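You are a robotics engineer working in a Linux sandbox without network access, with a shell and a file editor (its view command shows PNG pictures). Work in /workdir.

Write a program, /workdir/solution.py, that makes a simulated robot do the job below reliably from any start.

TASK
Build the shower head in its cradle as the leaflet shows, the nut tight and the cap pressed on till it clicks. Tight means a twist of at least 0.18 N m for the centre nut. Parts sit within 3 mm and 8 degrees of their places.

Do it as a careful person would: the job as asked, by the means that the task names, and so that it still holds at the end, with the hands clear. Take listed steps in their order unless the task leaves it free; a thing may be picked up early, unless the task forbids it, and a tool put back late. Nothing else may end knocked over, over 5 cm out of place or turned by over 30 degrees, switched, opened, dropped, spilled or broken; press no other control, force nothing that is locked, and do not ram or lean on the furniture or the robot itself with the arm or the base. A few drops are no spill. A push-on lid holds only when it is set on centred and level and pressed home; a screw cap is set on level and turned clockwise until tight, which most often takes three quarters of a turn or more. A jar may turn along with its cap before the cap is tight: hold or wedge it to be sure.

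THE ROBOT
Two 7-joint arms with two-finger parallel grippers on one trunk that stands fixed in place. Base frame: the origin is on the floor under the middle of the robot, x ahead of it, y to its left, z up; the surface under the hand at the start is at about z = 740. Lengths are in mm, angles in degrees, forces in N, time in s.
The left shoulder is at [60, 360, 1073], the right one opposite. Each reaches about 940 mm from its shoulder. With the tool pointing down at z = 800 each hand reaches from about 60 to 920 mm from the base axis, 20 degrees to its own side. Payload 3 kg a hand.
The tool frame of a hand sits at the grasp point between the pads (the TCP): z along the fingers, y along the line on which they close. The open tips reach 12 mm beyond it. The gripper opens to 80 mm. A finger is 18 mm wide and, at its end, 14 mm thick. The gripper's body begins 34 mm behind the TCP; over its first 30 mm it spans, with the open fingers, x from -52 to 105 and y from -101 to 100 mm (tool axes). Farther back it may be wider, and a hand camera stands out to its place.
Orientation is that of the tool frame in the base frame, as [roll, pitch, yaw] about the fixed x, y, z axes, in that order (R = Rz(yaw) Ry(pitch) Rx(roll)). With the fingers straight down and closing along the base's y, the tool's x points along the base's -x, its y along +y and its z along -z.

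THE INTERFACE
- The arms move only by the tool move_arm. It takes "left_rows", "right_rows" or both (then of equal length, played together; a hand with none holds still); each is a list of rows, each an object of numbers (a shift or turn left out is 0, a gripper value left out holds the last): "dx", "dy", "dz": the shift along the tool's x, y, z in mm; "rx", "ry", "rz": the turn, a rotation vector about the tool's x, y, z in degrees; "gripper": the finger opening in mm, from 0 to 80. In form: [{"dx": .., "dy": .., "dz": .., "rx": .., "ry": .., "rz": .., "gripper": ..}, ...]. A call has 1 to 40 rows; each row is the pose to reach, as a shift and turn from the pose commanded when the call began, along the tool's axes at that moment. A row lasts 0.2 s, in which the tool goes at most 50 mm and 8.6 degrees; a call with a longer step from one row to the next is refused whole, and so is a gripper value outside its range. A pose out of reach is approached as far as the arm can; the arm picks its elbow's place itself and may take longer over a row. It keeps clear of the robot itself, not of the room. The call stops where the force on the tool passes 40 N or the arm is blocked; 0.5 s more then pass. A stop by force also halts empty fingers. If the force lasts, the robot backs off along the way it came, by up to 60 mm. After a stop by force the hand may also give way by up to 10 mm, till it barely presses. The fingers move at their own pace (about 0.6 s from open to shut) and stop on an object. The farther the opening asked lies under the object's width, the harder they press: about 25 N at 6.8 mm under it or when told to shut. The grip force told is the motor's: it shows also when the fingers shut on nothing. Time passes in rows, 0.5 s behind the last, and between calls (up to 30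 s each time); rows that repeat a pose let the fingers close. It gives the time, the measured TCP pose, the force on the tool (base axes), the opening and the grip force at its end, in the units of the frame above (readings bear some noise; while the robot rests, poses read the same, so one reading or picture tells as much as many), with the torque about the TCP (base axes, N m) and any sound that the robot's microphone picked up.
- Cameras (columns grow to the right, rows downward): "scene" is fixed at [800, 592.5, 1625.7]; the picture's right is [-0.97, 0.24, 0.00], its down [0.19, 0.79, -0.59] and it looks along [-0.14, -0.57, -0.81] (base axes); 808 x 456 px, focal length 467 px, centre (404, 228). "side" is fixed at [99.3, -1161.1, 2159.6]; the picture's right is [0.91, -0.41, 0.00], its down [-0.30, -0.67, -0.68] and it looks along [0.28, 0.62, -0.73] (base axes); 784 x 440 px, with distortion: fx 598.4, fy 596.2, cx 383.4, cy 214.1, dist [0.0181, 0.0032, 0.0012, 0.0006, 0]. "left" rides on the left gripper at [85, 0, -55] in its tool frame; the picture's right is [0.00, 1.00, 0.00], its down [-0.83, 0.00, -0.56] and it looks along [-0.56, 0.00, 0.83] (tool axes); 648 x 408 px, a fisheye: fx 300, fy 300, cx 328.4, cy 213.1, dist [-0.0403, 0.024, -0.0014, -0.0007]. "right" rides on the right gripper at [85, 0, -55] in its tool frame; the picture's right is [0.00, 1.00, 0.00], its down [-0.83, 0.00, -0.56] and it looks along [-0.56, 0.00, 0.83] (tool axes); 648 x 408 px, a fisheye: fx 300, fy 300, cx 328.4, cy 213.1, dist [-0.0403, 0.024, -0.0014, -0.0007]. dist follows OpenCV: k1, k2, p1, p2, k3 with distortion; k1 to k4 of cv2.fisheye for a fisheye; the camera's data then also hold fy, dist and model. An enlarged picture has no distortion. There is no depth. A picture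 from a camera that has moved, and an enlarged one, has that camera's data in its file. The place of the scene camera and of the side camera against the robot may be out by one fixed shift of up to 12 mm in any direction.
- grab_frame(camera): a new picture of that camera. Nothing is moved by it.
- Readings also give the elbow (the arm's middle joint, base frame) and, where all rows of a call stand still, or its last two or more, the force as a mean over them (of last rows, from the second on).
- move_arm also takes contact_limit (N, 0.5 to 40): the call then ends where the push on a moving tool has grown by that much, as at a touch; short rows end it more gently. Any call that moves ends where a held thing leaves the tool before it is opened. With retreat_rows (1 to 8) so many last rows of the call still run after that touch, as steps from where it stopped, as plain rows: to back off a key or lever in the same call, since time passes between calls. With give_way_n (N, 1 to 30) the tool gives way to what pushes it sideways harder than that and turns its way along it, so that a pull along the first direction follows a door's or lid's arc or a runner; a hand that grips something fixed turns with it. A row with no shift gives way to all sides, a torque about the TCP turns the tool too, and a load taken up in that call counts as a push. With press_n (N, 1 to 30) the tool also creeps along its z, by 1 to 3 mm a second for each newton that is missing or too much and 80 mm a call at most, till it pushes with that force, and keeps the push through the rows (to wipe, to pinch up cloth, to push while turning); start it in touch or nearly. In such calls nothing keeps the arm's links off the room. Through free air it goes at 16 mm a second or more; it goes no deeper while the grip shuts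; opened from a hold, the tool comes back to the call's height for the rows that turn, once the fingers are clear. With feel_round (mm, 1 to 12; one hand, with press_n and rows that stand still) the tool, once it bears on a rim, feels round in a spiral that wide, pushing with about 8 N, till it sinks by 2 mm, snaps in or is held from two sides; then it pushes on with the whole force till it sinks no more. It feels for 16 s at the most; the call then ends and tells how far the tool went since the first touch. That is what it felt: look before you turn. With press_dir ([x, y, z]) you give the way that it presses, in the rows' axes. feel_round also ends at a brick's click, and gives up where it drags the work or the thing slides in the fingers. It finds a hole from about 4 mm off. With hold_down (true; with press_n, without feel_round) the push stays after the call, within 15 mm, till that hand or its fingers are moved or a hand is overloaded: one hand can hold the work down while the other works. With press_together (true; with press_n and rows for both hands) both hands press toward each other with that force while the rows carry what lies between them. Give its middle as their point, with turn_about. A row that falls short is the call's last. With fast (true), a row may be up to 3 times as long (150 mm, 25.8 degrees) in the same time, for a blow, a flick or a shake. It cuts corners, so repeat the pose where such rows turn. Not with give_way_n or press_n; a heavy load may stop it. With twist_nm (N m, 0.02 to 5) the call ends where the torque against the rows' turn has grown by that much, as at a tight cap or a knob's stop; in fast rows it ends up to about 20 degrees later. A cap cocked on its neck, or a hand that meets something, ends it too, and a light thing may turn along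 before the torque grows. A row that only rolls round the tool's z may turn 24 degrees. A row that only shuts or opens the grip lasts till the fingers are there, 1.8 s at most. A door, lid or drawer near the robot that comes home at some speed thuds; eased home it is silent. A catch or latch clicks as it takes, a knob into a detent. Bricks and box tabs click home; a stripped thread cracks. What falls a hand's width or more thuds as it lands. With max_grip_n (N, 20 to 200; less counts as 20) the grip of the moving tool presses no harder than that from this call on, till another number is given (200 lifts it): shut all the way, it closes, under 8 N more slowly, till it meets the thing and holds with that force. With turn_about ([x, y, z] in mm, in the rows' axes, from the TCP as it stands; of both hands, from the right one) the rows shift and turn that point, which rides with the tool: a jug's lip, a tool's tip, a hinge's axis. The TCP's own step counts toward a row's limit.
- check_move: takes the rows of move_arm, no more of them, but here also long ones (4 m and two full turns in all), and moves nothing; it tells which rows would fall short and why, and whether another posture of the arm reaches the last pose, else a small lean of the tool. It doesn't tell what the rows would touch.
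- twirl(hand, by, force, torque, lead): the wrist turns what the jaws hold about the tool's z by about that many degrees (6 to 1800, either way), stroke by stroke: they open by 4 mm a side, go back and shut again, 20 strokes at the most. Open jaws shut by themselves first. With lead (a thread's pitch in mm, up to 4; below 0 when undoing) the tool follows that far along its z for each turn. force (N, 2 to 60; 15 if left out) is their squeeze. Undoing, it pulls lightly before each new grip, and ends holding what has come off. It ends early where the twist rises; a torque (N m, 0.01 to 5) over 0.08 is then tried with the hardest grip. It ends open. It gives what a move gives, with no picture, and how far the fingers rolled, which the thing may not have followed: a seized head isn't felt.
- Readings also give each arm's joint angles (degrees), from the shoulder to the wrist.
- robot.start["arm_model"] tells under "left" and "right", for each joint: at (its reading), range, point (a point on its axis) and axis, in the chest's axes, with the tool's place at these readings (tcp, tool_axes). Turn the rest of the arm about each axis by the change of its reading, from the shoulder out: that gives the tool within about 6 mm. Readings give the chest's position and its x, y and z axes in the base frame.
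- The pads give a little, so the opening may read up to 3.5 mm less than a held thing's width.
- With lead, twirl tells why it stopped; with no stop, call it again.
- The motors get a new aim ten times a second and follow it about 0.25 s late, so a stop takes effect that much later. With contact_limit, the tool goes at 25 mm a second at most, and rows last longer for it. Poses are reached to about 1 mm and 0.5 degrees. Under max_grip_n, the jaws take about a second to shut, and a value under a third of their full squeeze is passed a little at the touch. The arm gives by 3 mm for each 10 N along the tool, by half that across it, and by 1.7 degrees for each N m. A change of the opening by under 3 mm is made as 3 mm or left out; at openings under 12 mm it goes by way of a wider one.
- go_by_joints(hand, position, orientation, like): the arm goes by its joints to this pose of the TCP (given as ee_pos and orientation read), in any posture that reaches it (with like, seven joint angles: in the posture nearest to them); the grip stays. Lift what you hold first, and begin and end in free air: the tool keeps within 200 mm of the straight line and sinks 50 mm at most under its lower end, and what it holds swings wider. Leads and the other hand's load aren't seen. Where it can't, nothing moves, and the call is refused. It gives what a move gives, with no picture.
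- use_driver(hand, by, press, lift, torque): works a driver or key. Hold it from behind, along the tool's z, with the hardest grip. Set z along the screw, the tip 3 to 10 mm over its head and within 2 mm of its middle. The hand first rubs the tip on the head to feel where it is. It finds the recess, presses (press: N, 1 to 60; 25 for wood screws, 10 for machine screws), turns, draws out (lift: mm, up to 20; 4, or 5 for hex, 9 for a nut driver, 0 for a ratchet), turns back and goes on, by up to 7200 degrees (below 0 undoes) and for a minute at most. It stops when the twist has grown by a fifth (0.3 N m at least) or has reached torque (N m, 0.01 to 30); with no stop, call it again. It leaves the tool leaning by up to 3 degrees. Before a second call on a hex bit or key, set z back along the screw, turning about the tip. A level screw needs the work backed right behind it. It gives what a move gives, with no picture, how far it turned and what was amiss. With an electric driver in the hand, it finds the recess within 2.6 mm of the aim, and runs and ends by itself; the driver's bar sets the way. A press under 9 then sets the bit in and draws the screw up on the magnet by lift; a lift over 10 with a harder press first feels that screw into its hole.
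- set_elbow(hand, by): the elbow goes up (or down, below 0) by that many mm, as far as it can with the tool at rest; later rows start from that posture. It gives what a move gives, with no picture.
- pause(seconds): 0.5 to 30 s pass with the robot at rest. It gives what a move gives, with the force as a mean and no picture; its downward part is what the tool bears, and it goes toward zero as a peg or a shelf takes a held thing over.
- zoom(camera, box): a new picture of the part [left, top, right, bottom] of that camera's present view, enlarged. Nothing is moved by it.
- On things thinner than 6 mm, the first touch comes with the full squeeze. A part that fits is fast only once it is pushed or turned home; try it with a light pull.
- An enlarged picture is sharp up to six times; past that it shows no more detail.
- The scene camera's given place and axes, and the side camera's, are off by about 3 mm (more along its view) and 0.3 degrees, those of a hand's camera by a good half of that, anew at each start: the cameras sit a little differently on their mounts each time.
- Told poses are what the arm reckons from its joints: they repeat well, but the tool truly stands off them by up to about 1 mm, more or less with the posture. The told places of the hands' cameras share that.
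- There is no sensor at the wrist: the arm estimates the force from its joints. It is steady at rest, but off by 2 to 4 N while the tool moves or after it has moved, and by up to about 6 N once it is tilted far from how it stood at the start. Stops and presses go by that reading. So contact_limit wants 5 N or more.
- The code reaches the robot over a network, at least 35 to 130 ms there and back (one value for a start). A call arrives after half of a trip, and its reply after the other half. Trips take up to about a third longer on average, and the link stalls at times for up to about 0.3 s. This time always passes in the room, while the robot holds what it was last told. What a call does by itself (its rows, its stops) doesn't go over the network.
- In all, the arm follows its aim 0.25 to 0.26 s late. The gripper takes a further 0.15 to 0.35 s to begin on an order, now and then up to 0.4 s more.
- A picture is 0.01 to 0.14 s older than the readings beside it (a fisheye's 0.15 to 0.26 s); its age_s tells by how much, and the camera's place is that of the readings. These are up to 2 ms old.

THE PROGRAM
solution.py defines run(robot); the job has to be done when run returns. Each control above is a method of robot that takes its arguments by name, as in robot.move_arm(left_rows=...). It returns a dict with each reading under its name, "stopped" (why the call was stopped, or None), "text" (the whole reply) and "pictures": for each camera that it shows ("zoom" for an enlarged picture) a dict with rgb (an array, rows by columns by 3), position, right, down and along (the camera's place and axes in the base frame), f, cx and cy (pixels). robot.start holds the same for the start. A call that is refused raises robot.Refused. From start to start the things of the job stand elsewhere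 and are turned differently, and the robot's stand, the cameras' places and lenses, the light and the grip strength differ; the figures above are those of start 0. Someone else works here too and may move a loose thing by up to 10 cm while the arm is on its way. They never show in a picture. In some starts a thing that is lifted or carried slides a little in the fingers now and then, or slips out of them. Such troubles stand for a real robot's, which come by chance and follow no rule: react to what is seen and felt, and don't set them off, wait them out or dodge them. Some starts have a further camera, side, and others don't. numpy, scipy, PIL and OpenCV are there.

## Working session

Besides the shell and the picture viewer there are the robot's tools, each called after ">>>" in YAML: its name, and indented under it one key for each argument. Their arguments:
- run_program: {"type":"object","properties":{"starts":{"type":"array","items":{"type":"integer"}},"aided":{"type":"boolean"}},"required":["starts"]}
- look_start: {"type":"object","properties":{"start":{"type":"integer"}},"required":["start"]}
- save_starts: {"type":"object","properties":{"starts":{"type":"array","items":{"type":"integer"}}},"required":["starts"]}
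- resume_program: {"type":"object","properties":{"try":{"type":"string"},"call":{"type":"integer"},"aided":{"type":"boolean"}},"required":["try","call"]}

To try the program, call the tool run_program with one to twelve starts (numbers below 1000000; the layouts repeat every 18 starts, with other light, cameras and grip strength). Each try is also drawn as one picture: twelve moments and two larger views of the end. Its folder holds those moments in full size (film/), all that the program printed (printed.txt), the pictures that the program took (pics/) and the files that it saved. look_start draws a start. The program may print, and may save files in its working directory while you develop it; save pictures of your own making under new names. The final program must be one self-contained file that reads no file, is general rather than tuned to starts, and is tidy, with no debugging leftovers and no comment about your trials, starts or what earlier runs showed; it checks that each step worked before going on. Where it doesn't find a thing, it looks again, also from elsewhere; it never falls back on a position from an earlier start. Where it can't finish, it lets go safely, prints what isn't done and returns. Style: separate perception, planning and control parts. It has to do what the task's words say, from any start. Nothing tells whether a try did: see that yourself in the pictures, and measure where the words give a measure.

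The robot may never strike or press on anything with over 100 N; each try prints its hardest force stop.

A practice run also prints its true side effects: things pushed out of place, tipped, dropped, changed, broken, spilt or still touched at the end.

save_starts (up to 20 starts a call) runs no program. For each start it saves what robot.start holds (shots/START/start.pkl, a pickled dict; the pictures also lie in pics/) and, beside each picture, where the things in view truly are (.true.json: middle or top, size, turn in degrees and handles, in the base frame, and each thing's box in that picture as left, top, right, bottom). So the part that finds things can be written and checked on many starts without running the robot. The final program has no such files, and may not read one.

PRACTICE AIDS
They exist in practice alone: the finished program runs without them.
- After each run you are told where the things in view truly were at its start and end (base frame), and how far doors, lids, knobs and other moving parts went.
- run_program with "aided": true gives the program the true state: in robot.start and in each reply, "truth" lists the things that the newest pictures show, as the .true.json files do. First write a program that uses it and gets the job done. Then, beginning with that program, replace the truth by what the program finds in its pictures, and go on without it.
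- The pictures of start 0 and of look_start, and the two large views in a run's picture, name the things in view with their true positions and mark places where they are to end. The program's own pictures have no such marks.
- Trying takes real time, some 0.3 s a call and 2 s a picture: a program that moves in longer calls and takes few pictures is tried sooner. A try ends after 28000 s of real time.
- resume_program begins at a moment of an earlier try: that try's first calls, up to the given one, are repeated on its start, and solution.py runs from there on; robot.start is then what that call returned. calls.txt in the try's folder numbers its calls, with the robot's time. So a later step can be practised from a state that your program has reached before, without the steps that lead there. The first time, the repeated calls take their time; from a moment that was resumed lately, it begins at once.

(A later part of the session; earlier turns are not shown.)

```bash
cd /workdir; cat dev/src/40_detect.py; cat dev/hooks.py; cat dev/e13.py; cat dev/thunt.py; cat dev/build.sh; cat dev/sub.py
```

```text
# Log brightness, redness and blueness against the table top: mean and spread.
TINTS = {
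    "table": ((-0.10, 0.01, -0.01), (0.40, 0.055, 0.065)),
    "pale": ((0.50, 0.19, -0.23), (0.30, 0.06, 0.07)),
    "dark": ((-0.65, 0.16, -0.19), (0.25, 0.06, 0.07)),
    "green": ((-0.06, -0.44, -0.66), (0.35, 0.17, 0.17)),
    "blue": ((0.10, -0.34, 0.23), (0.35, 0.10, 0.08)),
    "red": ((-0.21, 0.95, -0.27), (0.35, 0.27, 0.12)),
    "brass": ((0.00, 0.35, -0.90), (0.45, 0.075, 0.20)),
    "orange": ((0.12, 0.65, -1.03), (0.35, 0.10, 0.18)),
    "wood": ((0.22, 0.39, -0.52), (0.30, 0.06, 0.08)),
}


def colour_features(rgb):
    red, green, blue = np.moveaxis(np.log(cv2.GaussianBlur(rgb.astype(np.float32), (0, 0), 0.8) + 6), -1, 0)
    return np.stack([(red + green + blue) / 3, red - green, blue - green], axis=-1)


def table_colour(features, seed=None):
    """The commonest colour among the features, or the one nearest to the seed."""
    colour = np.median(features, axis=0) if seed is None else seed
    for _ in range(3):
        near = np.linalg.norm((features - colour)[:, 1:], axis=1) < 0.09
        if near.sum() > 200:
            colour = np.median(features[near], axis=0)
    return colour


def tint_shares(features):
    """How likely each tint is, for features that are taken against the table."""
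    likelihoods = []
    for mean, spread in TINTS.values():
        distance = np.sum(((features - np.float32(mean)) / np.float32(spread)) ** 2, axis=-1)
        likelihoods.append((1 + distance / 8) ** -5.5 / np.prod(spread, dtype=np.float32))
    likelihoods = np.stack(likelihoods, axis=-1)
    return likelihoods / likelihoods.sum(axis=-1, keepdims=True)


def widened(mask, size):
    return ndimage.maximum_filter(mask, size)


def opened(mask, size):
    """The mask without what is narrower than `size` cells."""
    return widened(ndimage.minimum_filter(mask, size), size)


class TopView:
    """The tints of the work area as seen from above, put together from hand pictures."""
    CELL = 2
    SIDE = 684      # how far to either side parts are looked for
    SHAPE = tuple(AREA_SIZE // CELL)
    PLACES = np.moveaxis(np.indices(SHAPE, float), 0, -1) * CELL + AREA_CORNER

    def __init__(self, views, table):
        self.views, self.table = views, table
        self._layers = {}
        self._shares, colours = [], []
        for view in views:
            features = colour_features(view.rgb)
            pixels, weights = self._footprint(view, 0)
            colours.append(table_colour(sample(features, pixels[weights > 0.1])))
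            self._shares.append(tint_shares(features - colours[-1]).astype(np.float16))
        self.tint = np.median(colours, axis=0)      # of the table top

    def _footprint(self, view, height):
        points = np.dstack([self.PLACES, np.full(self.SHAPE, self.table + height)])
        local = (points - view.eye) @ view.frame[:3, :3]
        pixels = view.project(points)
        clear = (view.contains(pixels) & (local[..., 1] < 0.22 * local[..., 2])     # short of the fingers
                 & (np.hypot(local[..., 0], local[..., 1]) < 1.5 * local[..., 2]))  # within the lens
        steepness = (view.eye[2] - points[..., 2]) / np.linalg.norm(local, axis=-1)
        return pixels, clear * steepness ** 10

    def layer(self, height):
        """The share of each tint, and the cells that were seen, for things of this height."""
        if height not in self._layers:
            total, weight = np.zeros((*self.SHAPE, len(TINTS)), np.float32), np.zeros(self.SHAPE, np.float32)
            for view, shares in zip(self.views, self._shares):
                pixels, weights = self._footprint(view, height)
                seen = weights > 0
                columns, rows = np.round(pixels[seen]).astype(int).T
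                total[seen] += shares[rows, columns] * weights[seen, None]
                weight += weights
            shares = np.moveaxis(total / np.maximum(weight, 1e-9)[..., None], -1, 0)
            self._layers[height] = dict(zip(TINTS, shares)), weight > 0.01
        return self._layers[height]

    def ring_mean(self, values, seen, inner, outer):
        """For each cell, the mean of the values seen in a ring round it."""
        reach = math.ceil(outer / self.CELL)
        radii = self.CELL * np.hypot(*np.mgrid[-reach:reach + 1, -reach:reach + 1])
        kernel = np.float32((radii >= inner) & (radii <= outer))
        total, count = (cv2.filter2D(np.float32(image), -1, kernel / kernel.sum(), borderType=cv2.BORDER_CONSTANT)
                        for image in (values * seen, seen))
        return total / np.maximum(count, 0.75)

    def peaks(self, scores, least, spacing):
        """Places of the best scores, the best first."""
        scores, found = cv2.GaussianBlur(scores, (0, 0), 0.8), []
        while scores.max() > least and len(found) < 6:
            place = self.PLACES[np.unravel_index(scores.argmax(), self.SHAPE)]
            found.append(place)
            scores[self.disc(place, spacing)] = 0
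        return found

    def disc(self, place, radius):
        return np.sum((self.PLACES - place[:2]) ** 2, axis=-1) < radius ** 2

    def candidates(self, model, allowed=True):
        """Where the model's tint fills its shape and not its surroundings."""
        height = {HOUSING: RIM, SEAL: 14}.get(model, 12 if model.height > 14 else 7)
        shares, seen = self.layer(height)
        own, radius = shares[model.tint], model.radius
        if model is SEAL:
            scores = self.ring_mean(own, seen, 66, 74) - np.maximum(self.ring_mean(own, seen, 48, 58),
                                                                    self.ring_mean(own, seen, 82, 90))
        elif model.large:
            own = own + shares["dark"]
            scores = (self.ring_mean(own, seen, 0.8 * radius, radius - 2)
                      - self.ring_mean(own, seen, radius + 2, radius + 12))
            scores = np.minimum(scores, self.ring_mean(own, seen, 12, 30))
        else:
            scores = (self.ring_mean(own, seen, model.bore, 0.9 * radius)
                      - self.ring_mean(own, seen, radius + 5, radius + 12))
        return self.peaks(scores * allowed, 0.3, 1.5 * radius)

    def hole_yaw(self, place):
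        """The turn of the six holes or sockets of a disc."""
        shares, _ = self.layer(12)
        angles = np.radians(np.arange(0, 360, 3))
        circle = np.stack([np.cos(angles), np.sin(angles)], axis=1)
        cells = (place + np.multiply.outer(POD_CIRCLE + np.array([-3, 0, 3]), circle) - AREA_CORNER) / self.CELL
        pale = sample(np.ascontiguousarray(shares["pale"]), cells[..., ::-1]).mean(axis=0)
        return math.degrees(np.angle(np.sum(-pale * np.exp(6j * angles)))) / 6

    def confirm(self, model, place, blockers):
        """Fits a large thing's outline in the picture that shows it best."""
        height = 0 if model is HOUSING else 5
        guess = Thing(model, upright([*place, self.table + height], self.hole_yaw(place) if model.sixfold else 0))
        rim = [guess.middle + model.radius * direction(angle) for angle in range(0, 360, 30)]

        def worth(view):
            pixels = view.project(rim)
            shown = np.mean(view.contains(pixels) & (pixels[:, 1] < view.centre[1] + 0.25 * view.focal[1]))
            return shown ** 2 * view.scale(guess.middle)

        spread = [5, 5, 6, 0.3, 0.3, 0] if model is HOUSING else [4, 4, 5, 4, 4, 3 * bool(model.sixfold)]
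        return max((EdgeFit(view, guess, spread, blockers).solve()
                    for view in sorted(self.views, key=worth)[-2:]),
                   key=lambda fit: fit.support * min(fit.count, 250))

    def find_housing(self):
        fits = [self.confirm(HOUSING, place, []) for place in self.candidates(HOUSING)[:3]]
        best = max(fits, key=lambda fit: fit.support, default=None)
        return Thing(HOUSING, pose(best.pose[:3, 3])) if best and best.support > 0.6 else None

    def bulk(self, things):
        """The cells that are neither table nor these things: the leaflet, the floor, the unseen."""
        shares, seen = self.layer(7)
        other = ~seen | (shares["table"] < 0.5) | (np.abs(self.PLACES[..., 1]) > self.SIDE)
        for thing in things:
            other &= ~self.disc(thing.middle, thing.model.radius * (1.5 if thing.model is HOUSING else 1.1))
        return opened(~opened(~other, 5), 33)

    def backdrop(self, things):
        """The cells from which on something tall, such as the leaflet, rises behind the table top."""
        bulk = self.bulk(things)
        foot = bulk & self.layer(7)[1] & np.maximum.accumulate(~bulk, axis=0)
        return np.maximum.accumulate(opened(foot, 5), axis=0)

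    def find_parts(self, wanted, housing, missed=()):
        """The loose parts in view, for a list of the models that are still to be fitted.

        Places where a thing was `missed` before come last.
        """
        options = []
        for model in [model for model in (SEAL, CARRIER, FACE) if model in wanted]:
            for place in self.candidates(model, ~self.disc(housing.middle, 110))[:3]:
                fit = self.confirm(model, place, [housing])
                if fit.support > 0.55 and fit.count > 100:
                    options.append((fit.support, Thing(model, fit.pose)))
        things = []
        for _, thing in sorted(options, key=lambda option: -option[0]):
            if all(other.model is not thing.model and apart(other.pose, thing.pose) > 40 for other in things):
                things.append(thing)
        known = [housing, *things]
        allowed = ~widened(self.bulk(known) | self.backdrop(known), 9)
        allowed &= ~self.disc(housing.middle, HOUSING.radius + 8)
        for thing in things:
            if thing.model is not SEAL:
                allowed &= ~self.disc(thing.middle, thing.model.radius - 10)
        for model in dict.fromkeys(wanted):
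            if not model.large:
                found = [Thing(model, pose([*place, self.table])) for place in self.candidates(model, allowed)]
                found.sort(key=lambda thing: sum(other.model is model and apart(other.pose, thing.pose) < 15
                                                 for other in missed))
                things += found[:wanted.count(model)]
        return things

    def fixtures(self, things):
        """Heights over the table of what stands there besides these things."""
        shares, seen = self.layer(REST_HEIGHT)
        wood = seen & (shares["wood"] + shares["brass"] + shares["orange"] > 0.4)
        for thing in things:
            if thing.model is HOUSING or not thing.model.large:
                wood &= ~self.disc(thing.middle, thing.model.radius + 2)
        backdrop = self.backdrop([thing for thing in things if thing.model.large])
        slope = np.minimum(LEAFLET_SLOPE * self.CELL * np.cumsum(backdrop, axis=0), LEAFLET_HEIGHT)
        return np.maximum(REST_HEIGHT * opened(wood, 3), widened(slope, 3))

    def room(self):
        """For each cell, how far the bare table top reaches round it."""
        shares, seen = self.layer(7)
        return self.CELL * ndimage.distance_transform_edt(seen & ~opened(shares["table"] < 0.5, 3))


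# ================= DEV ONLY =================
import pickle as _pk, os as _os, sys as _sys, traceback as _tb
np.set_printoptions(precision=2, suppress=True, linewidth=200)
_LOG = open('log.txt', 'w')
def log(*a):
    print(*a, file=_LOG); _LOG.flush()
_STD = ('t:', 'left_', 'right_', 'chest', 'left joints', 'right joints')
_SEEN = {}
def _truth(s):
    T = s.truth
    if isinstance(T, dict): T = [t for v in T.values() for t in (v['things'] if isinstance(v, dict) and 'things' in v else v if isinstance(v, list) else [])]
    for t in T:
        if not isinstance(t, dict) or 'centre' not in t: continue
        key = (t['name'], *t['centre'], t.get('yaw'), t.get('tilt'))
        if key not in _SEEN:
            _SEEN[key] = 1; log('   TRUE #%d %s %s yaw %s tilt %s' % (s.n, t['name'], t['centre'], t.get('yaw'), t.get('tilt')))
class _Proxy:
    def __init__(s, robot):
        s._r = robot; s.start = robot.start; s.Refused = robot.Refused; s.n = 0; s.truth = {}; s.last = robot.start; s.t = 0
    def __getattr__(s, name):
        f = getattr(s._r, name)
        def call(**kw):
            s.n += 1
            try: r = f(**kw)
            except s.Refused as e:
                log('#%d %s REFUSED %s' % (s.n, name, e)); raise
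            if 'truth' in r: s.truth = r['truth']; _truth(s)
            if name in ('zoom', 'grab_frame'): return r
            s.last = r; s.t = r.get('t', s.t)
            h = kw.get('hand') or ('left' if 'left_rows' in kw else 'right')
            rows = kw.get(h + '_rows')
            o = {k: v for k, v in kw.items() if not k.endswith('_rows') and k != 'hand'}
            extra = ' | '.join(l for l in r['text'].split('\n') if not l.startswith(_STD))
            oth = r.get(('left' if h == 'right' else 'right') + '_wrist_force', [0])
            if np.abs(oth).max() > 8: extra += ' OTHER F%s' % oth
            if name == 'check_move':
                if 'fall short' in extra: log('#%d check %s' % (s.n, extra))
                return r
            log('#%d t=%s %s %s n=%s g=%s %s -> %s %s F%s T%s w=%s gf=%s J%s %s' % (s.n, r.get('t'), h[0].upper(), name if name != 'move_arm' else '', len(rows) if rows else '', rows[-1].get('gripper', '') if rows else '', o or '',
                r.get(h + '_ee_pos'), r.get(h + '_orientation'), r.get(h + '_wrist_force'), r.get(h + '_wrist_torque'), r.get(h + '_gripper_width'), r.get(h + '_grasp_force'), str([round(a) for a in r.get(h + '_joint angles', [])]).replace(' ', ''), extra))
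            return r
        return call
_PROXY = [None]; _FITS = []
_solve = EdgeFit.solve
def _solve_logged(self):
    f = _solve(self); n = _PROXY[0].n if _PROXY[0] else 0; k = len(_FITS); _FITS.append(1)
    m = self.thing.model
    log('   fit%d #%d %s %s tilt %.1f yaw %.1f sup %.2f n %d (moved %s)' % (k, n, m.name, f.pose[:3, 3], tilt_of(f.pose), yaw_of(f.pose), f.support, f.count, f.pose[:3, 3] - self.thing.pose[:3, 3]))
    _os.makedirs('fits', exist_ok=True)
    im = (255 * (self.view.rgb[..., ::-1] / 255.) ** 0.7).astype(np.uint8).copy()
    if f.count:
        for u in self.view.project(apply(f.pose, self.points)):
            cv2.circle(im, (int(u[0] * 16), int(u[1] * 16)), 14, (0, 255, 0) if f.support > .55 else (0, 0, 255), -1, cv2.LINE_AA, 4)
    im = cv2.rotate(im, cv2.ROTATE_180).copy()
    cv2.putText(im, '%d #%d %s %.2f' % (k, n, m.name, f.support), (5, 22), 0, .7, (0, 255, 255), 2)
    cv2.imwrite('fits/%03d.jpg' % k, im)
    return f
EdgeFit.solve = _solve_logged
def _desc(a):
    if isinstance(a, Step): return a.model.name + ('' if a.socket is None else str(a.socket))
    if isinstance(a, Model): return a.name
    if isinstance(a, Thing): return '%s@%s tilt %.1f yaw %.1f' % (a.model.name, a.pose[:3, 3], tilt_of(a.pose), yaw_of(a.pose))
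    if isinstance(a, Grasp): return 'grasp(%s %s yaw %.0f lean %.0f open %.0f cost %.1f)' % (_desc(a.part), 'L' if a.arm.side > 0 else 'R', a.arm.yaw(a.tool), -np.degrees(np.arcsin(a.local[2, 0])), a.opening, a.cost)
    if isinstance(a, np.ndarray) and a.shape == (4, 4): return '%s yaw %.1f' % (a[:3, 3], yaw_of(a))
    if isinstance(a, np.ndarray) and a.shape == (3,): return str(a)
    if isinstance(a, (World, TopView, Hand)) or callable(a): return ''
    return str(a)
def _wrap(cls, name, after=None):
    f = cls.__dict__[name]
    if isinstance(f, staticmethod): return
    def g(self, *a, **k):
        log('>> %s %s  [call %d]' % (name, ' '.join(_desc(x) for x in a), _PROXY[0].n))
        try: r = f(self, *a, **k)
        except Trouble as e:
            log('!! TROUBLE in %s: %s' % (name, e)); raise
        if r is not None: log('<< %s %s' % (name, _desc(r)))
        if after: after(self, *a)
        return r
    setattr(cls, name, g)
_NS = [0]
def _after_update(w, tv):
    log('   loose', [(t.model.name[:9], *np.round(t.middle).astype(int).tolist()) for t in w.loose])
    COL = np.array([(90,60,30),(255,255,255),(0,0,0),(0,255,0),(255,120,0),(0,0,255),(0,200,200),(0,130,255),(110,150,190)], float)
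    sh, seen = tv.layer(7); im = (np.stack(list(sh.values()), -1)[..., :9] @ COL * seen[..., None]).astype(np.uint8)
    im[w.fixtures > 10] = im[w.fixtures > 10] * .5 + [60, 0, 60]; im[w.fixtures == 10] = (20, 70, 130)
    for x in w.things(): cv2.circle(im, tuple(int(v) for v in ((x.middle[:2] - AREA_CORNER) / 2)[::-1]), int(x.model.radius / 2 + 3), (255, 0, 255), 1)
    cv2.imwrite('survey%d.png' % _NS[0], im[::-1, ::-1]); _NS[0] += 1
if 'Fitter' in globals():
    for _n in [n for n, f in vars(Fitter).items() if callable(f) and n not in ('__init__', 'use', 'build', 'check_load', 'measure_load', 'persist', 'look_down', 'recover')]: _wrap(Fitter, _n)
    _wrap(Fitter, 'measure_load', lambda s: log('   load', s.hand.load.pose[:3, 3], turn_vector(np.diag([-1., 1, -1]) @ s.hand.load.pose[:3, :3] @ turn([0, 0, -yaw_of(pose(rotation=np.diag([-1., 1, -1])) @ s.hand.load.pose)]))))
    _wrap(World, 'update', _after_update)
    _wrap(Lookout, 'find_world', lambda s: log('   offsets', [h.offset for h in s.hands], [h.mount[:3, 3] for h in s.hands]))
_OBJ = {('m', m.name): m for m in [HOUSING, *(s.model for s in STEPS)]}
_OBJ.update({('s', i): s for i, s in enumerate(STEPS)})
def _plain(o, memo):
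    """objects as dicts, so that no class has to be importable"""
    if id(o) in memo: return {'@ref': memo[id(o)]}
    if isinstance(o, _Proxy): return {'@robot': 1}
    if isinstance(o, (Model, Step)): return {'@obj': next(k for k, v in _OBJ.items() if v is o)}
    if isinstance(o, (Hand, Fitter, Lookout, World, Thing, Arm, Grasp, Release, Sweep)):
        memo[id(o)] = n = len(memo)
        return {'@cls': type(o).__name__, '@id': n, '@d': {k: _plain(v, memo) for k, v in vars(o).items() if k != 'reply'}}
    if isinstance(o, list): return [_plain(v, memo) for v in o]
    return o
def _revive(o, memo, robot):
    if isinstance(o, list): return [_revive(v, memo, robot) for v in o]
    if isinstance(o, dict):
        if '@ref' in o: return memo[o['@ref']]
        if '@robot' in o: return robot
        if '@obj' in o: return _OBJ[o['@obj']]
        if '@cls' in o:
            memo[o['@id']] = x = object.__new__(globals()[o['@cls']])
            for k, v in o['@d'].items(): setattr(x, k, _revive(v, memo, robot))
            return x
    return o
def _dumping(name):
    f = getattr(Fitter, name)
    def g(self, *a):
        _os.makedirs('states', exist_ok=True); memo = {}
        _pk.dump(dict(t=_PROXY[0].t, name=name, state=_plain([self, list(a)], memo)), open('states/%d_%s.pkl' % (_PROXY[0].n, name), 'wb'))
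        return f(self, *a)
    setattr(Fitter, name, g)
for _n in ('bring_in', 'retrieve', 'run_nut_down', 'tighten_nut', 'turn_back', 'press_cap'): _dumping(_n)
def revive(robot, files):
    D = min((_pk.load(open('/workdir/runs/' + f, 'rb')) for f in files), key=lambda d: abs(d['t'] - robot.start['t']))
    f, args = _revive(D['state'], {}, robot)
    for h in f.hands: h.read(robot.start)
    return f, D['name'], args
_main = globals().get('run')
def run(robot):
    _PROXY[0] = p = _Proxy(robot)
    try:
        (globals().get('experiment') or _main)(p)
    except Exception:
        log(_tb.format_exc()); raise
import glob as _g
FILES = [f[len('/workdir/runs/'):] for f in _g.glob('/workdir/runs/048_start627064/states/*_bring_in.pkl')]
def experiment(robot):
    f, name, args = revive(robot, FILES)
    w = f.world
    nut = next(t for t in w.loose if t.model is NUT)
    nut.pose = nut.pose @ pose(UP * NUT.height, turn((180, 0, 0)))
    for _ in range(4):
        nut = next(t for t in w.loose if t.model is NUT)
        log('BELIEVED tilt', tilt_of(nut.pose))
        if not nut.tipped: break
        f.take(plan_grasp(f.arms, nut, w)); f.put_aside()
    f.retrieve(NUT)
    f.bring_in(STEPS[f.steps_done])
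    f.persist(f.run_nut_down); f.persist(f.tighten_nut); f.turn_back()
    f.steps_done += 1
    f.bring_in(STEPS[f.steps_done]); f.persist(f.press_cap)
    f.clear_hands()
import sys,time,glob,pickle,json,re
for f in sorted(glob.glob('dev/src/[1-5]*.py')): exec(open(f).read())
np.set_printoptions(precision=1,suppress=True,linewidth=170)
MODELS={m.name:m for m in (STRAINER,LIMITER,SEAL,CARRIER,RAIN_POD,MIST_POD,TURBINE,FACE,NUT,CAP)}
def mk(v): return View(dict(rgb=v['rgb'],f=v['f'],fy=v['fy'],cx=v['cx'],cy=v['cy'],model=v['model'],dist=v['dist']),v['frame'])
CASES={201:[('rain pod',625,-30,799,0),('mist pod',None),('trim cap',None)],
202:[('strainer',607,-116,793,0),('flow limiter',635,-111,793,0),('centre nut',626,-64,795,0),('turbine',None)],
203:[('seal',619,-102,786,37),('turbine',693,-23,813,88),('pod carrier',None),('centre nut',None)],
204:[('seal',613,36,782,40),('strainer',682,-78,793,0),('rain pod',677,-107,802,105)],
205:[('pod carrier',718,115,792,45),('mist pod',647,-26,799,0),('strainer',None),('seal',None)],
206:[('pod carrier',714,240,756,7),('spray face',None),('mist pod',None),('trim cap',None)],
207:[('rain pod',613,-75,825,21),('mist pod',669,-88,824,104),('turbine',642,-104,827,32),('spray face',None)],
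209:[('strainer',616,-1,793,0),('flow limiter',612,-65,819,0),('centre nut',642,20,795,0),('trim cap',677,14,797,180)]}
for s in [int(a) for a in sys.argv[1:]] or CASES:
    D=pickle.load(open('runs/028_start%d/drop.pkl'%s,'rb'))
    w=World(Thing(HOUSING,D['h'])); w.fitted=[Thing(MODELS[n],p) for n,p in D['fitted']]
    sv=[mk(v) for v in D['views'] if v['kind']=='survey']
    tv=TopView(sv,w.table); w.update(tv)
    for c in CASES[s]:
        m=MODELS[c[0]]
        V=[mk(v) for v in D['views'] if v['kind']==('whole' if m.large else 'zoom')][:3]
        t=time.time()
        known=[x for x in w.things() if not (m.large and x.model is m)]
        ter=Terrain(w.table,w.fixtures,known)
        H=Hunt(V,m,tv.tint,known,lambda p:ter.overlap(p,1))
        p=H.find(w.housing.middle,HOUSING.radius+m.radius*m.large)
        print(s,c,'%.1fs'%(time.time()-t),'|',' ; '.join('%.2f/%.2f %s t%.0f'%(a,c,b.middle.round().astype(int),tilt_of(b.pose)) for a,b,c in H.results),'' if p is None else 'FOUND',flush=True)
#!/bin/bash
# build.sh [final | dev | experiment file]
cd /workdir
if [ "$1" = final ]; then cat dev/src/*.py > solution.py
else cat dev/src/*.py dev/hooks.py > solution.py; [ -f "$1" ] && cat "$1" >> solution.py; fi
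python3 -c "import ast;ast.parse(open('solution.py').read())" && wc -l solution.py
D='/workdir/dev/src/'
def sub(p,a,b):
    p=p if p.startswith('/') else D+p
    s=open(p).read(); assert s.count(a)==1,(p,s.count(a),a); open(p,'w').write(s.replace(a,b))
def cut(p,a,b,new):
    """replace from the start of a up to the start of b (None: end of file)"""
    p=p if p.startswith('/') else D+p
    s=open(p).read(); assert s.count(a)==1,(p,s.count(a),a); i=s.index(a); j=len(s) if b is None else s.index(b,i+1); open(p,'w').write(s[:i]+new+s[j:])
```

```bash
cd /workdir; cat dev/sheet2.py; ls runs | tail -30; ls runs/057_start627064/pics | head -80; ls runs/044_start627064/pics | sed -n 1,400p | grep -v json | tr '\n' ' '
```

```text
import sys,glob,os,cv2,json,numpy as np
d,a,b=sys.argv[1],int(sys.argv[2]),int(sys.argv[3]); kind=sys.argv[4] if len(sys.argv)>4 else 'zoom'
fs=sorted([f for f in glob.glob(d+'/pics/*_%s.png'%kind) if a<=int(os.path.basename(f).split('_')[0])<=b],key=lambda f:int(os.path.basename(f).split('_')[0]))
S=160; cols=10
rows=(len(fs)+cols-1)//cols
im=np.zeros((rows*S,cols*S,3),np.uint8)
for i,f in enumerate(fs):
    x=cv2.rotate(cv2.resize(cv2.imread(f),(S,S),interpolation=cv2.INTER_AREA),cv2.ROTATE_180).copy()
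    j=json.load(open(f[:-4]+'.json'))
    cv2.putText(x,os.path.basename(f).split('_')[0],(3,14),0,.5,(0,255,255),1)
    cv2.putText(x,'%d %d %d'%tuple(j['position']),(3,S-5),0,.42,(0,255,255),1)
    im[i//cols*S:(i//cols+1)*S,i%cols*S:(i%cols+1)*S]=x
cv2.imwrite('view/sheet.png',im); print(len(fs))
038_start424739
038_start736604
038_start816295
038_start876844
038_start939846
039_start311
040_start302
041_start308
042_start313
043_start310
044_start36017
044_start551070
044_start627064
044_start770973
044_start874616
044_start917155
045_start770973
046_start770973
047_start770973
048_start627064
048_start770973
049_start770973
050_start770973
051_start770973
052_start770973
053_start770973
054_start770973
055_start770973
056_start770973
057_start627064
1063_zoom.json
1063_zoom.png
1320_zoom.json
1320_zoom.png
622_zoom.json
622_zoom.png
629_zoom.json
629_zoom.png
636_zoom.json
636_zoom.png
643_zoom.json
643_zoom.png
651_zoom.json
651_zoom.png
653_zoom.json
653_zoom.png
655_zoom.json
655_zoom.png
660_left.json
660_left.png
662_left.json
662_left.png
664_left.json
664_left.png
666_left.json
666_left.png
668_left.json
668_left.png
670_left.json
670_left.png
673_right.json
673_right.png
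675_right.json
675_right.png
677_right.json
677_right.png
679_right.json
679_right.png
681_right.json
681_right.png
683_right.json
683_right.png
686_zoom.json
686_zoom.png
688_zoom.json
688_zoom.png
690_zoom.json
690_zoom.png
692_zoom.json
692_zoom.png
700_zoom.json
700_zoom.png
701_left.json
701_left.png
711_zoom.json
711_zoom.png
712_zoom.json
712_zoom.png
714_zoom.json
714_zoom.png
715_zoom.json
715_zoom.png
718_zoom.json
718_zoom.png
720_zoom.json
720_zoom.png
722_zoom.json
722_zoom.png
724_zoom.json
724_zoom.png
732_zoom.json
732_zoom.png
739_zoom.json
739_zoom.png
741_zoom.json
741_zoom.png
743_zoom.json
743_zoom.png
746_left.json
746_left.png
000_left.png 000_right.png 000_scene.png 000_side.png 005_left.png 009_right.png 013_zoom.png 015_zoom.png 018_zoom.png 020_zoom.png 023_left.png 025_zoom.png 030_zoom.png 033_zoom.png 035_zoom.png 038_zoom.png 040_right.png 043_zoom.png 051_left.png 053_left.png 055_left.png 058_left.png 060_left.png 062_left.png 066_right.png 068_right.png 071_right.png 073_right.png 075_right.png 078_right.png 082_zoom.png 090_left.png 091_zoom.png 099_left.png 1082_zoom.png 1084_zoom.png 108_left.png 1094_zoom.png 1096_zoom.png 1103_zoom.png 1104_zoom.png 110_left.png 1115_zoom.png 1116_zoom.png 112_left.png 114_left.png 117_left.png 119_left.png 122_right.png 124_right.png 127_right.png 129_right.png 131_right.png 133_right.png 138_zoom.png 146_zoom.png 153_left.png 156_left.png 158_left.png 160_left.png 162_left.png 164_left.png 167_right.png 170_right.png 172_right.png 174_right.png 176_right.png 178_right.png 182_zoom.png 189_left.png 197_left.png 199_left.png 201_left.png 203_left.png 205_left.png 208_left.png 211_right.png 213_right.png 215_right.png 217_right.png 219_right.png 221_right.png 226_zoom.png 233_left.png 234_zoom.png 241_left.png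 249_left.png 251_left.png 253_left.png 255_left.png 257_left.png 259_left.png 262_right.png 265_right.png 267_right.png 269_right.png 271_right.png 273_right.png 277_zoom.png 284_zoom.png 285_right.png 294_zoom.png 295_zoom.png 298_zoom.png 309_zoom.png 310_zoom.png 312_zoom.png 313_zoom.png 316_zoom.png 318_zoom.png 320_zoom.png 325_left.png 327_left.png 329_left.png 331_left.png 333_left.png 335_left.png 338_right.png 340_right.png 342_right.png 344_right.png 346_right.png 348_right.png 352_zoom.png 354_zoom.png 356_zoom.png 358_zoom.png 365_zoom.png 374_zoom.png 376_zoom.png 378_zoom.png 383_left.png 385_left.png 387_left.png 389_left.png 391_left.png 393_left.png 396_right.png 398_right.png 400_right.png 402_right.png 404_right.png 406_right.png 410_zoom.png 412_zoom.png 414_zoom.png 416_zoom.png 423_zoom.png 431_zoom.png 433_zoom.png 435_zoom.png 438_left.png 440_left.png 442_left.png 444_left.png 446_left.png 448_left.png 451_right.png 453_right.png 455_right.png 457_right.png 460_right.png 462_right.png 465_zoom.png 467_zoom.png 469_zoom.png 471_zoom.png 479_zoom.png 486_zoom.png 488_zoom.png 490_zoom.png 493_left.png 495_left.png 497_left.png 499_left.png 501_left.png 503_left.png 507_right.png 509_right.png 511_right.png 513_right.png 515_right.png 517_right.png 520_zoom.png 522_zoom.png 524_zoom.png 526_zoom.png 535_zoom.png 536_zoom.png 538_zoom.png 539_zoom.png 543_zoom.png 545_zoom.png 547_zoom.png 553_left.png 555_left.png 557_left.png 559_left.png 561_left.png 563_left.png 
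```

```bash
cd /workdir; cat > /tmp/m.py <<'E'
import cv2,numpy as np,sys
fs=sys.argv[1:]
S=400; cols=4; rows=(len(fs)+cols-1)//cols
im=np.zeros((rows*S,cols*S,3),np.uint8)
for i,f in enumerate(fs):
    x=cv2.imread(f); h,w=x.shape[:2]; s=S/max(h,w)
    x=cv2.rotate(cv2.resize(x,None,fx=s,fy=s,interpolation=cv2.INTER_AREA),cv2.ROTATE_180).copy()
    x=(255*(x/255.)**.75).astype(np.uint8)
    cv2.putText(x,f.split('/')[1][:3]+' '+f.split('/')[-1][:-4],(3,14),0,.5,(0,255,255),1)
    im[i//cols*S:i//cols*S+x.shape[0],i%cols*S:i%cols*S+x.shape[1]]=x[:S,:S]
cv2.imwrite('view/m.png',im)
E
python3 /tmp/m.py runs/057_start627064/pics/{686,688,690,692}_zoom.png runs/044_start627064/pics/{520,522,524,526,535,536,538,547}_zoom.png
```

```text
(no output)
```

View /workdir/view/m.png

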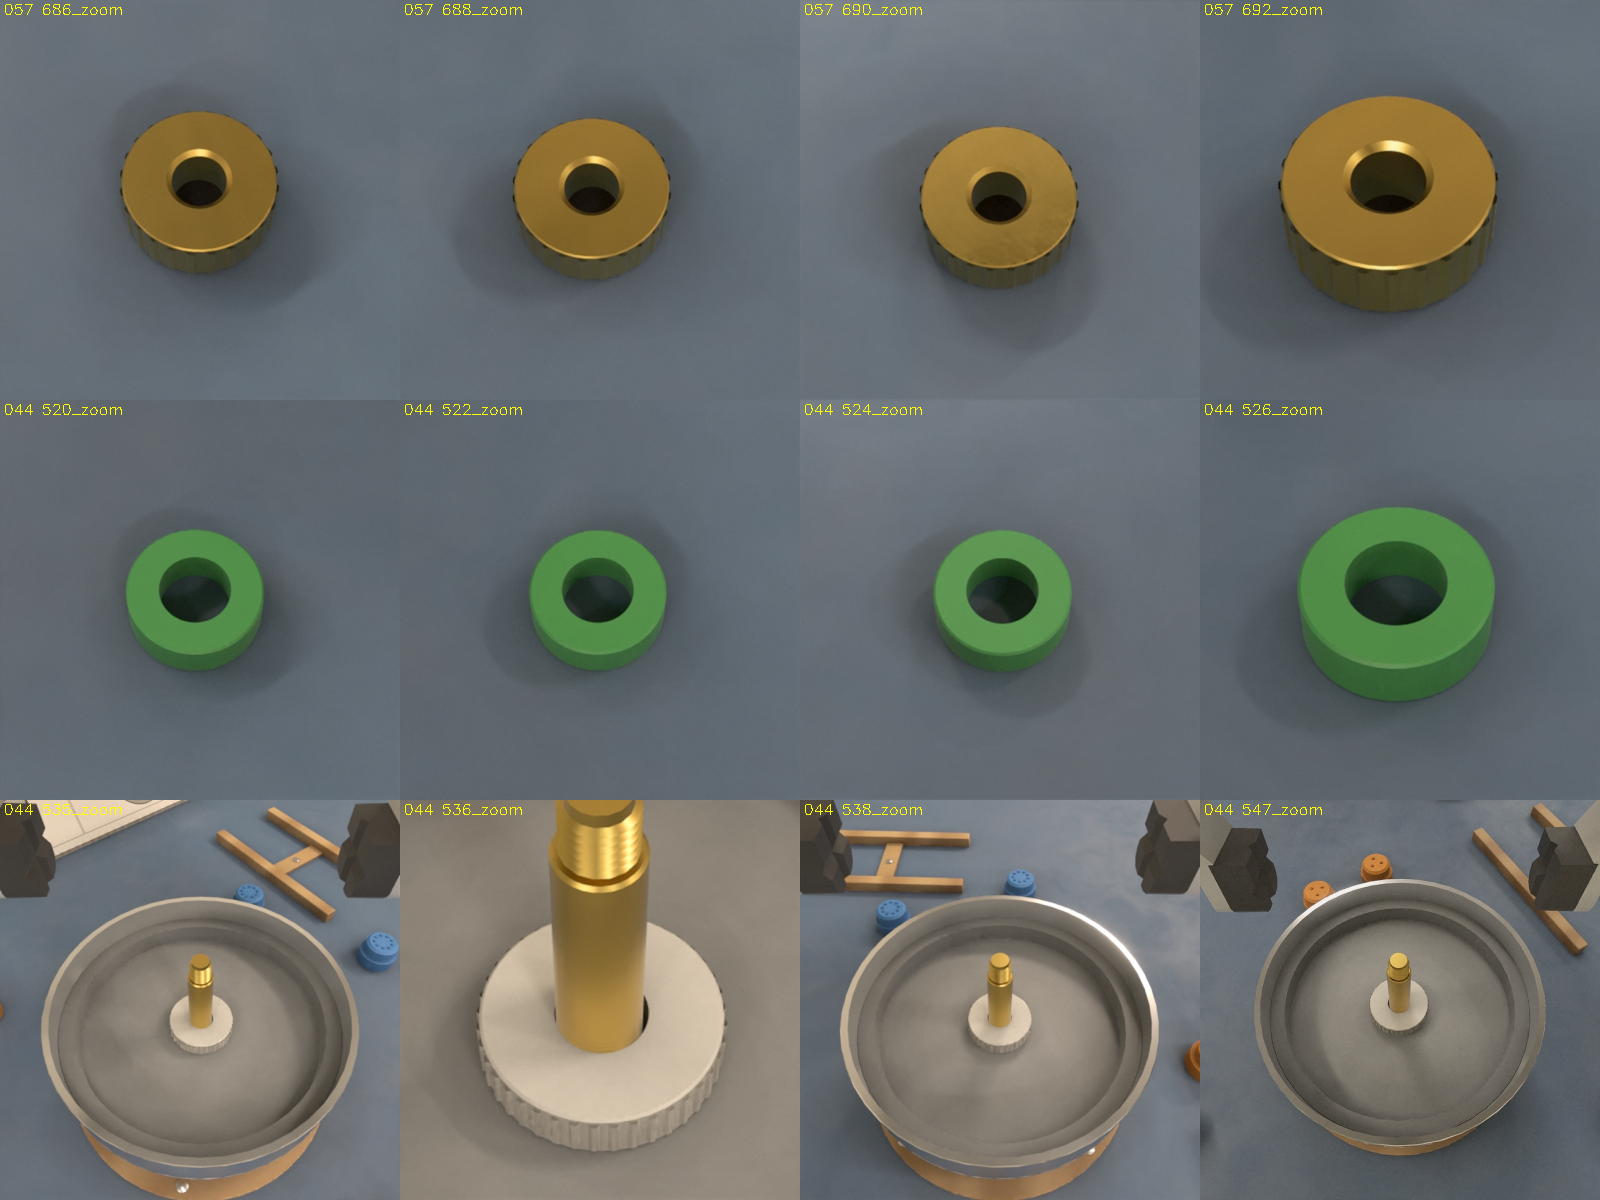

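```bash
cd /workdir; cat runs/044_start627064/printed.txt; ls runs/044_start627064/pics | wc -l; ls runs/044_start627064/pics | grep png | sort -n | tail -n +150 | tr '\n' ' '; ls runs/044_start627064 runs/044_start627064/film
```

```text
Trying again: the flow limiter slipped out of the left hand.
Trying again: the fingers didn't close on the flow limiter.
Trying again: the pod carrier slipped out of the left hand.
Trying again: the pod carrier slipped out of the left hand.
The shower head is built.
618
451_right.png 453_right.png 455_right.png 457_right.png 460_right.png 462_right.png 465_zoom.png 467_zoom.png 469_zoom.png 471_zoom.png 479_zoom.png 486_zoom.png 488_zoom.png 490_zoom.png 493_left.png 495_left.png 497_left.png 499_left.png 501_left.png 503_left.png 507_right.png 509_right.png 511_right.png 513_right.png 515_right.png 517_right.png 520_zoom.png 522_zoom.png 524_zoom.png 526_zoom.png 535_zoom.png 536_zoom.png 538_zoom.png 539_zoom.png 543_zoom.png 545_zoom.png 547_zoom.png 553_left.png 555_left.png 557_left.png 559_left.png 561_left.png 563_left.png 566_right.png 568_right.png 570_right.png 572_right.png 574_right.png 576_right.png 579_zoom.png 581_zoom.png 583_zoom.png 586_zoom.png 593_zoom.png 594_left.png 602_zoom.png 603_zoom.png 605_zoom.png 612_left.png 613_left.png 625_zoom.png 627_zoom.png 637_zoom.png 639_zoom.png 642_right.png 645_right.png 647_right.png 650_left.png 652_left.png 654_left.png 656_left.png 658_left.png 660_left.png 663_right.png 665_right.png 667_right.png 669_right.png 671_right.png 673_right.png 676_zoom.png 687_zoom.png 689_zoom.png 692_right.png 694_right.png 696_right.png 699_left.png 701_left.png 703_left.png 705_left.png 707_left.png 709_left.png 713_right.png 715_right.png 717_right.png 719_right.png 721_right.png 723_right.png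 726_zoom.png 733_left.png 741_zoom.png 744_zoom.png 752_zoom.png 753_right.png 764_zoom.png 765_zoom.png 767_zoom.png 774_zoom.png 775_zoom.png 785_zoom.png 786_zoom.png 788_zoom.png 796_zoom.png 797_zoom.png 805_zoom.png 806_zoom.png 808_zoom.png 815_zoom.png 816_right.png 827_zoom.png 828_zoom.png 830_zoom.png 837_zoom.png 838_right.png 850_zoom.png 851_zoom.png 854_zoom.png 861_zoom.png 862_left.png 870_zoom.png 871_zoom.png 874_zoom.png 881_zoom.png 882_zoom.png 891_zoom.png 892_zoom.png 894_zoom.png 901_right.png 909_zoom.png 912_zoom.png 919_zoom.png 920_left.png 930_zoom.png 931_zoom.png 936_zoom.png 944_zoom.png 952_zoom.png 960_zoom.png 969_zoom.png 977_zoom.png 985_zoom.png 991_zoom.png 993_zoom.png 1082_zoom.png 1084_zoom.png 1094_zoom.png 1096_zoom.png 1103_zoom.png 1104_zoom.png 1115_zoom.png 1116_zoom.png runs/044_start627064:
calls.txt
film
film.png
pics
printed.txt
solution.py

runs/044_start627064/film:
00_0s.png
01_54s.png
02_88s.png
03_173s.png
04_307s.png
05_472s.png
06_672s.png
07_994s.png
08_1168s.png
09_1436s.png
10_1680s.png
11_2032s.png
```

```bash
cd /workdir; python3 /tmp/m.py runs/044_start627064/pics/{543,545,579,581,583,586,593,602,603,605,625,627}_zoom.png
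```

```text
(no output)
```

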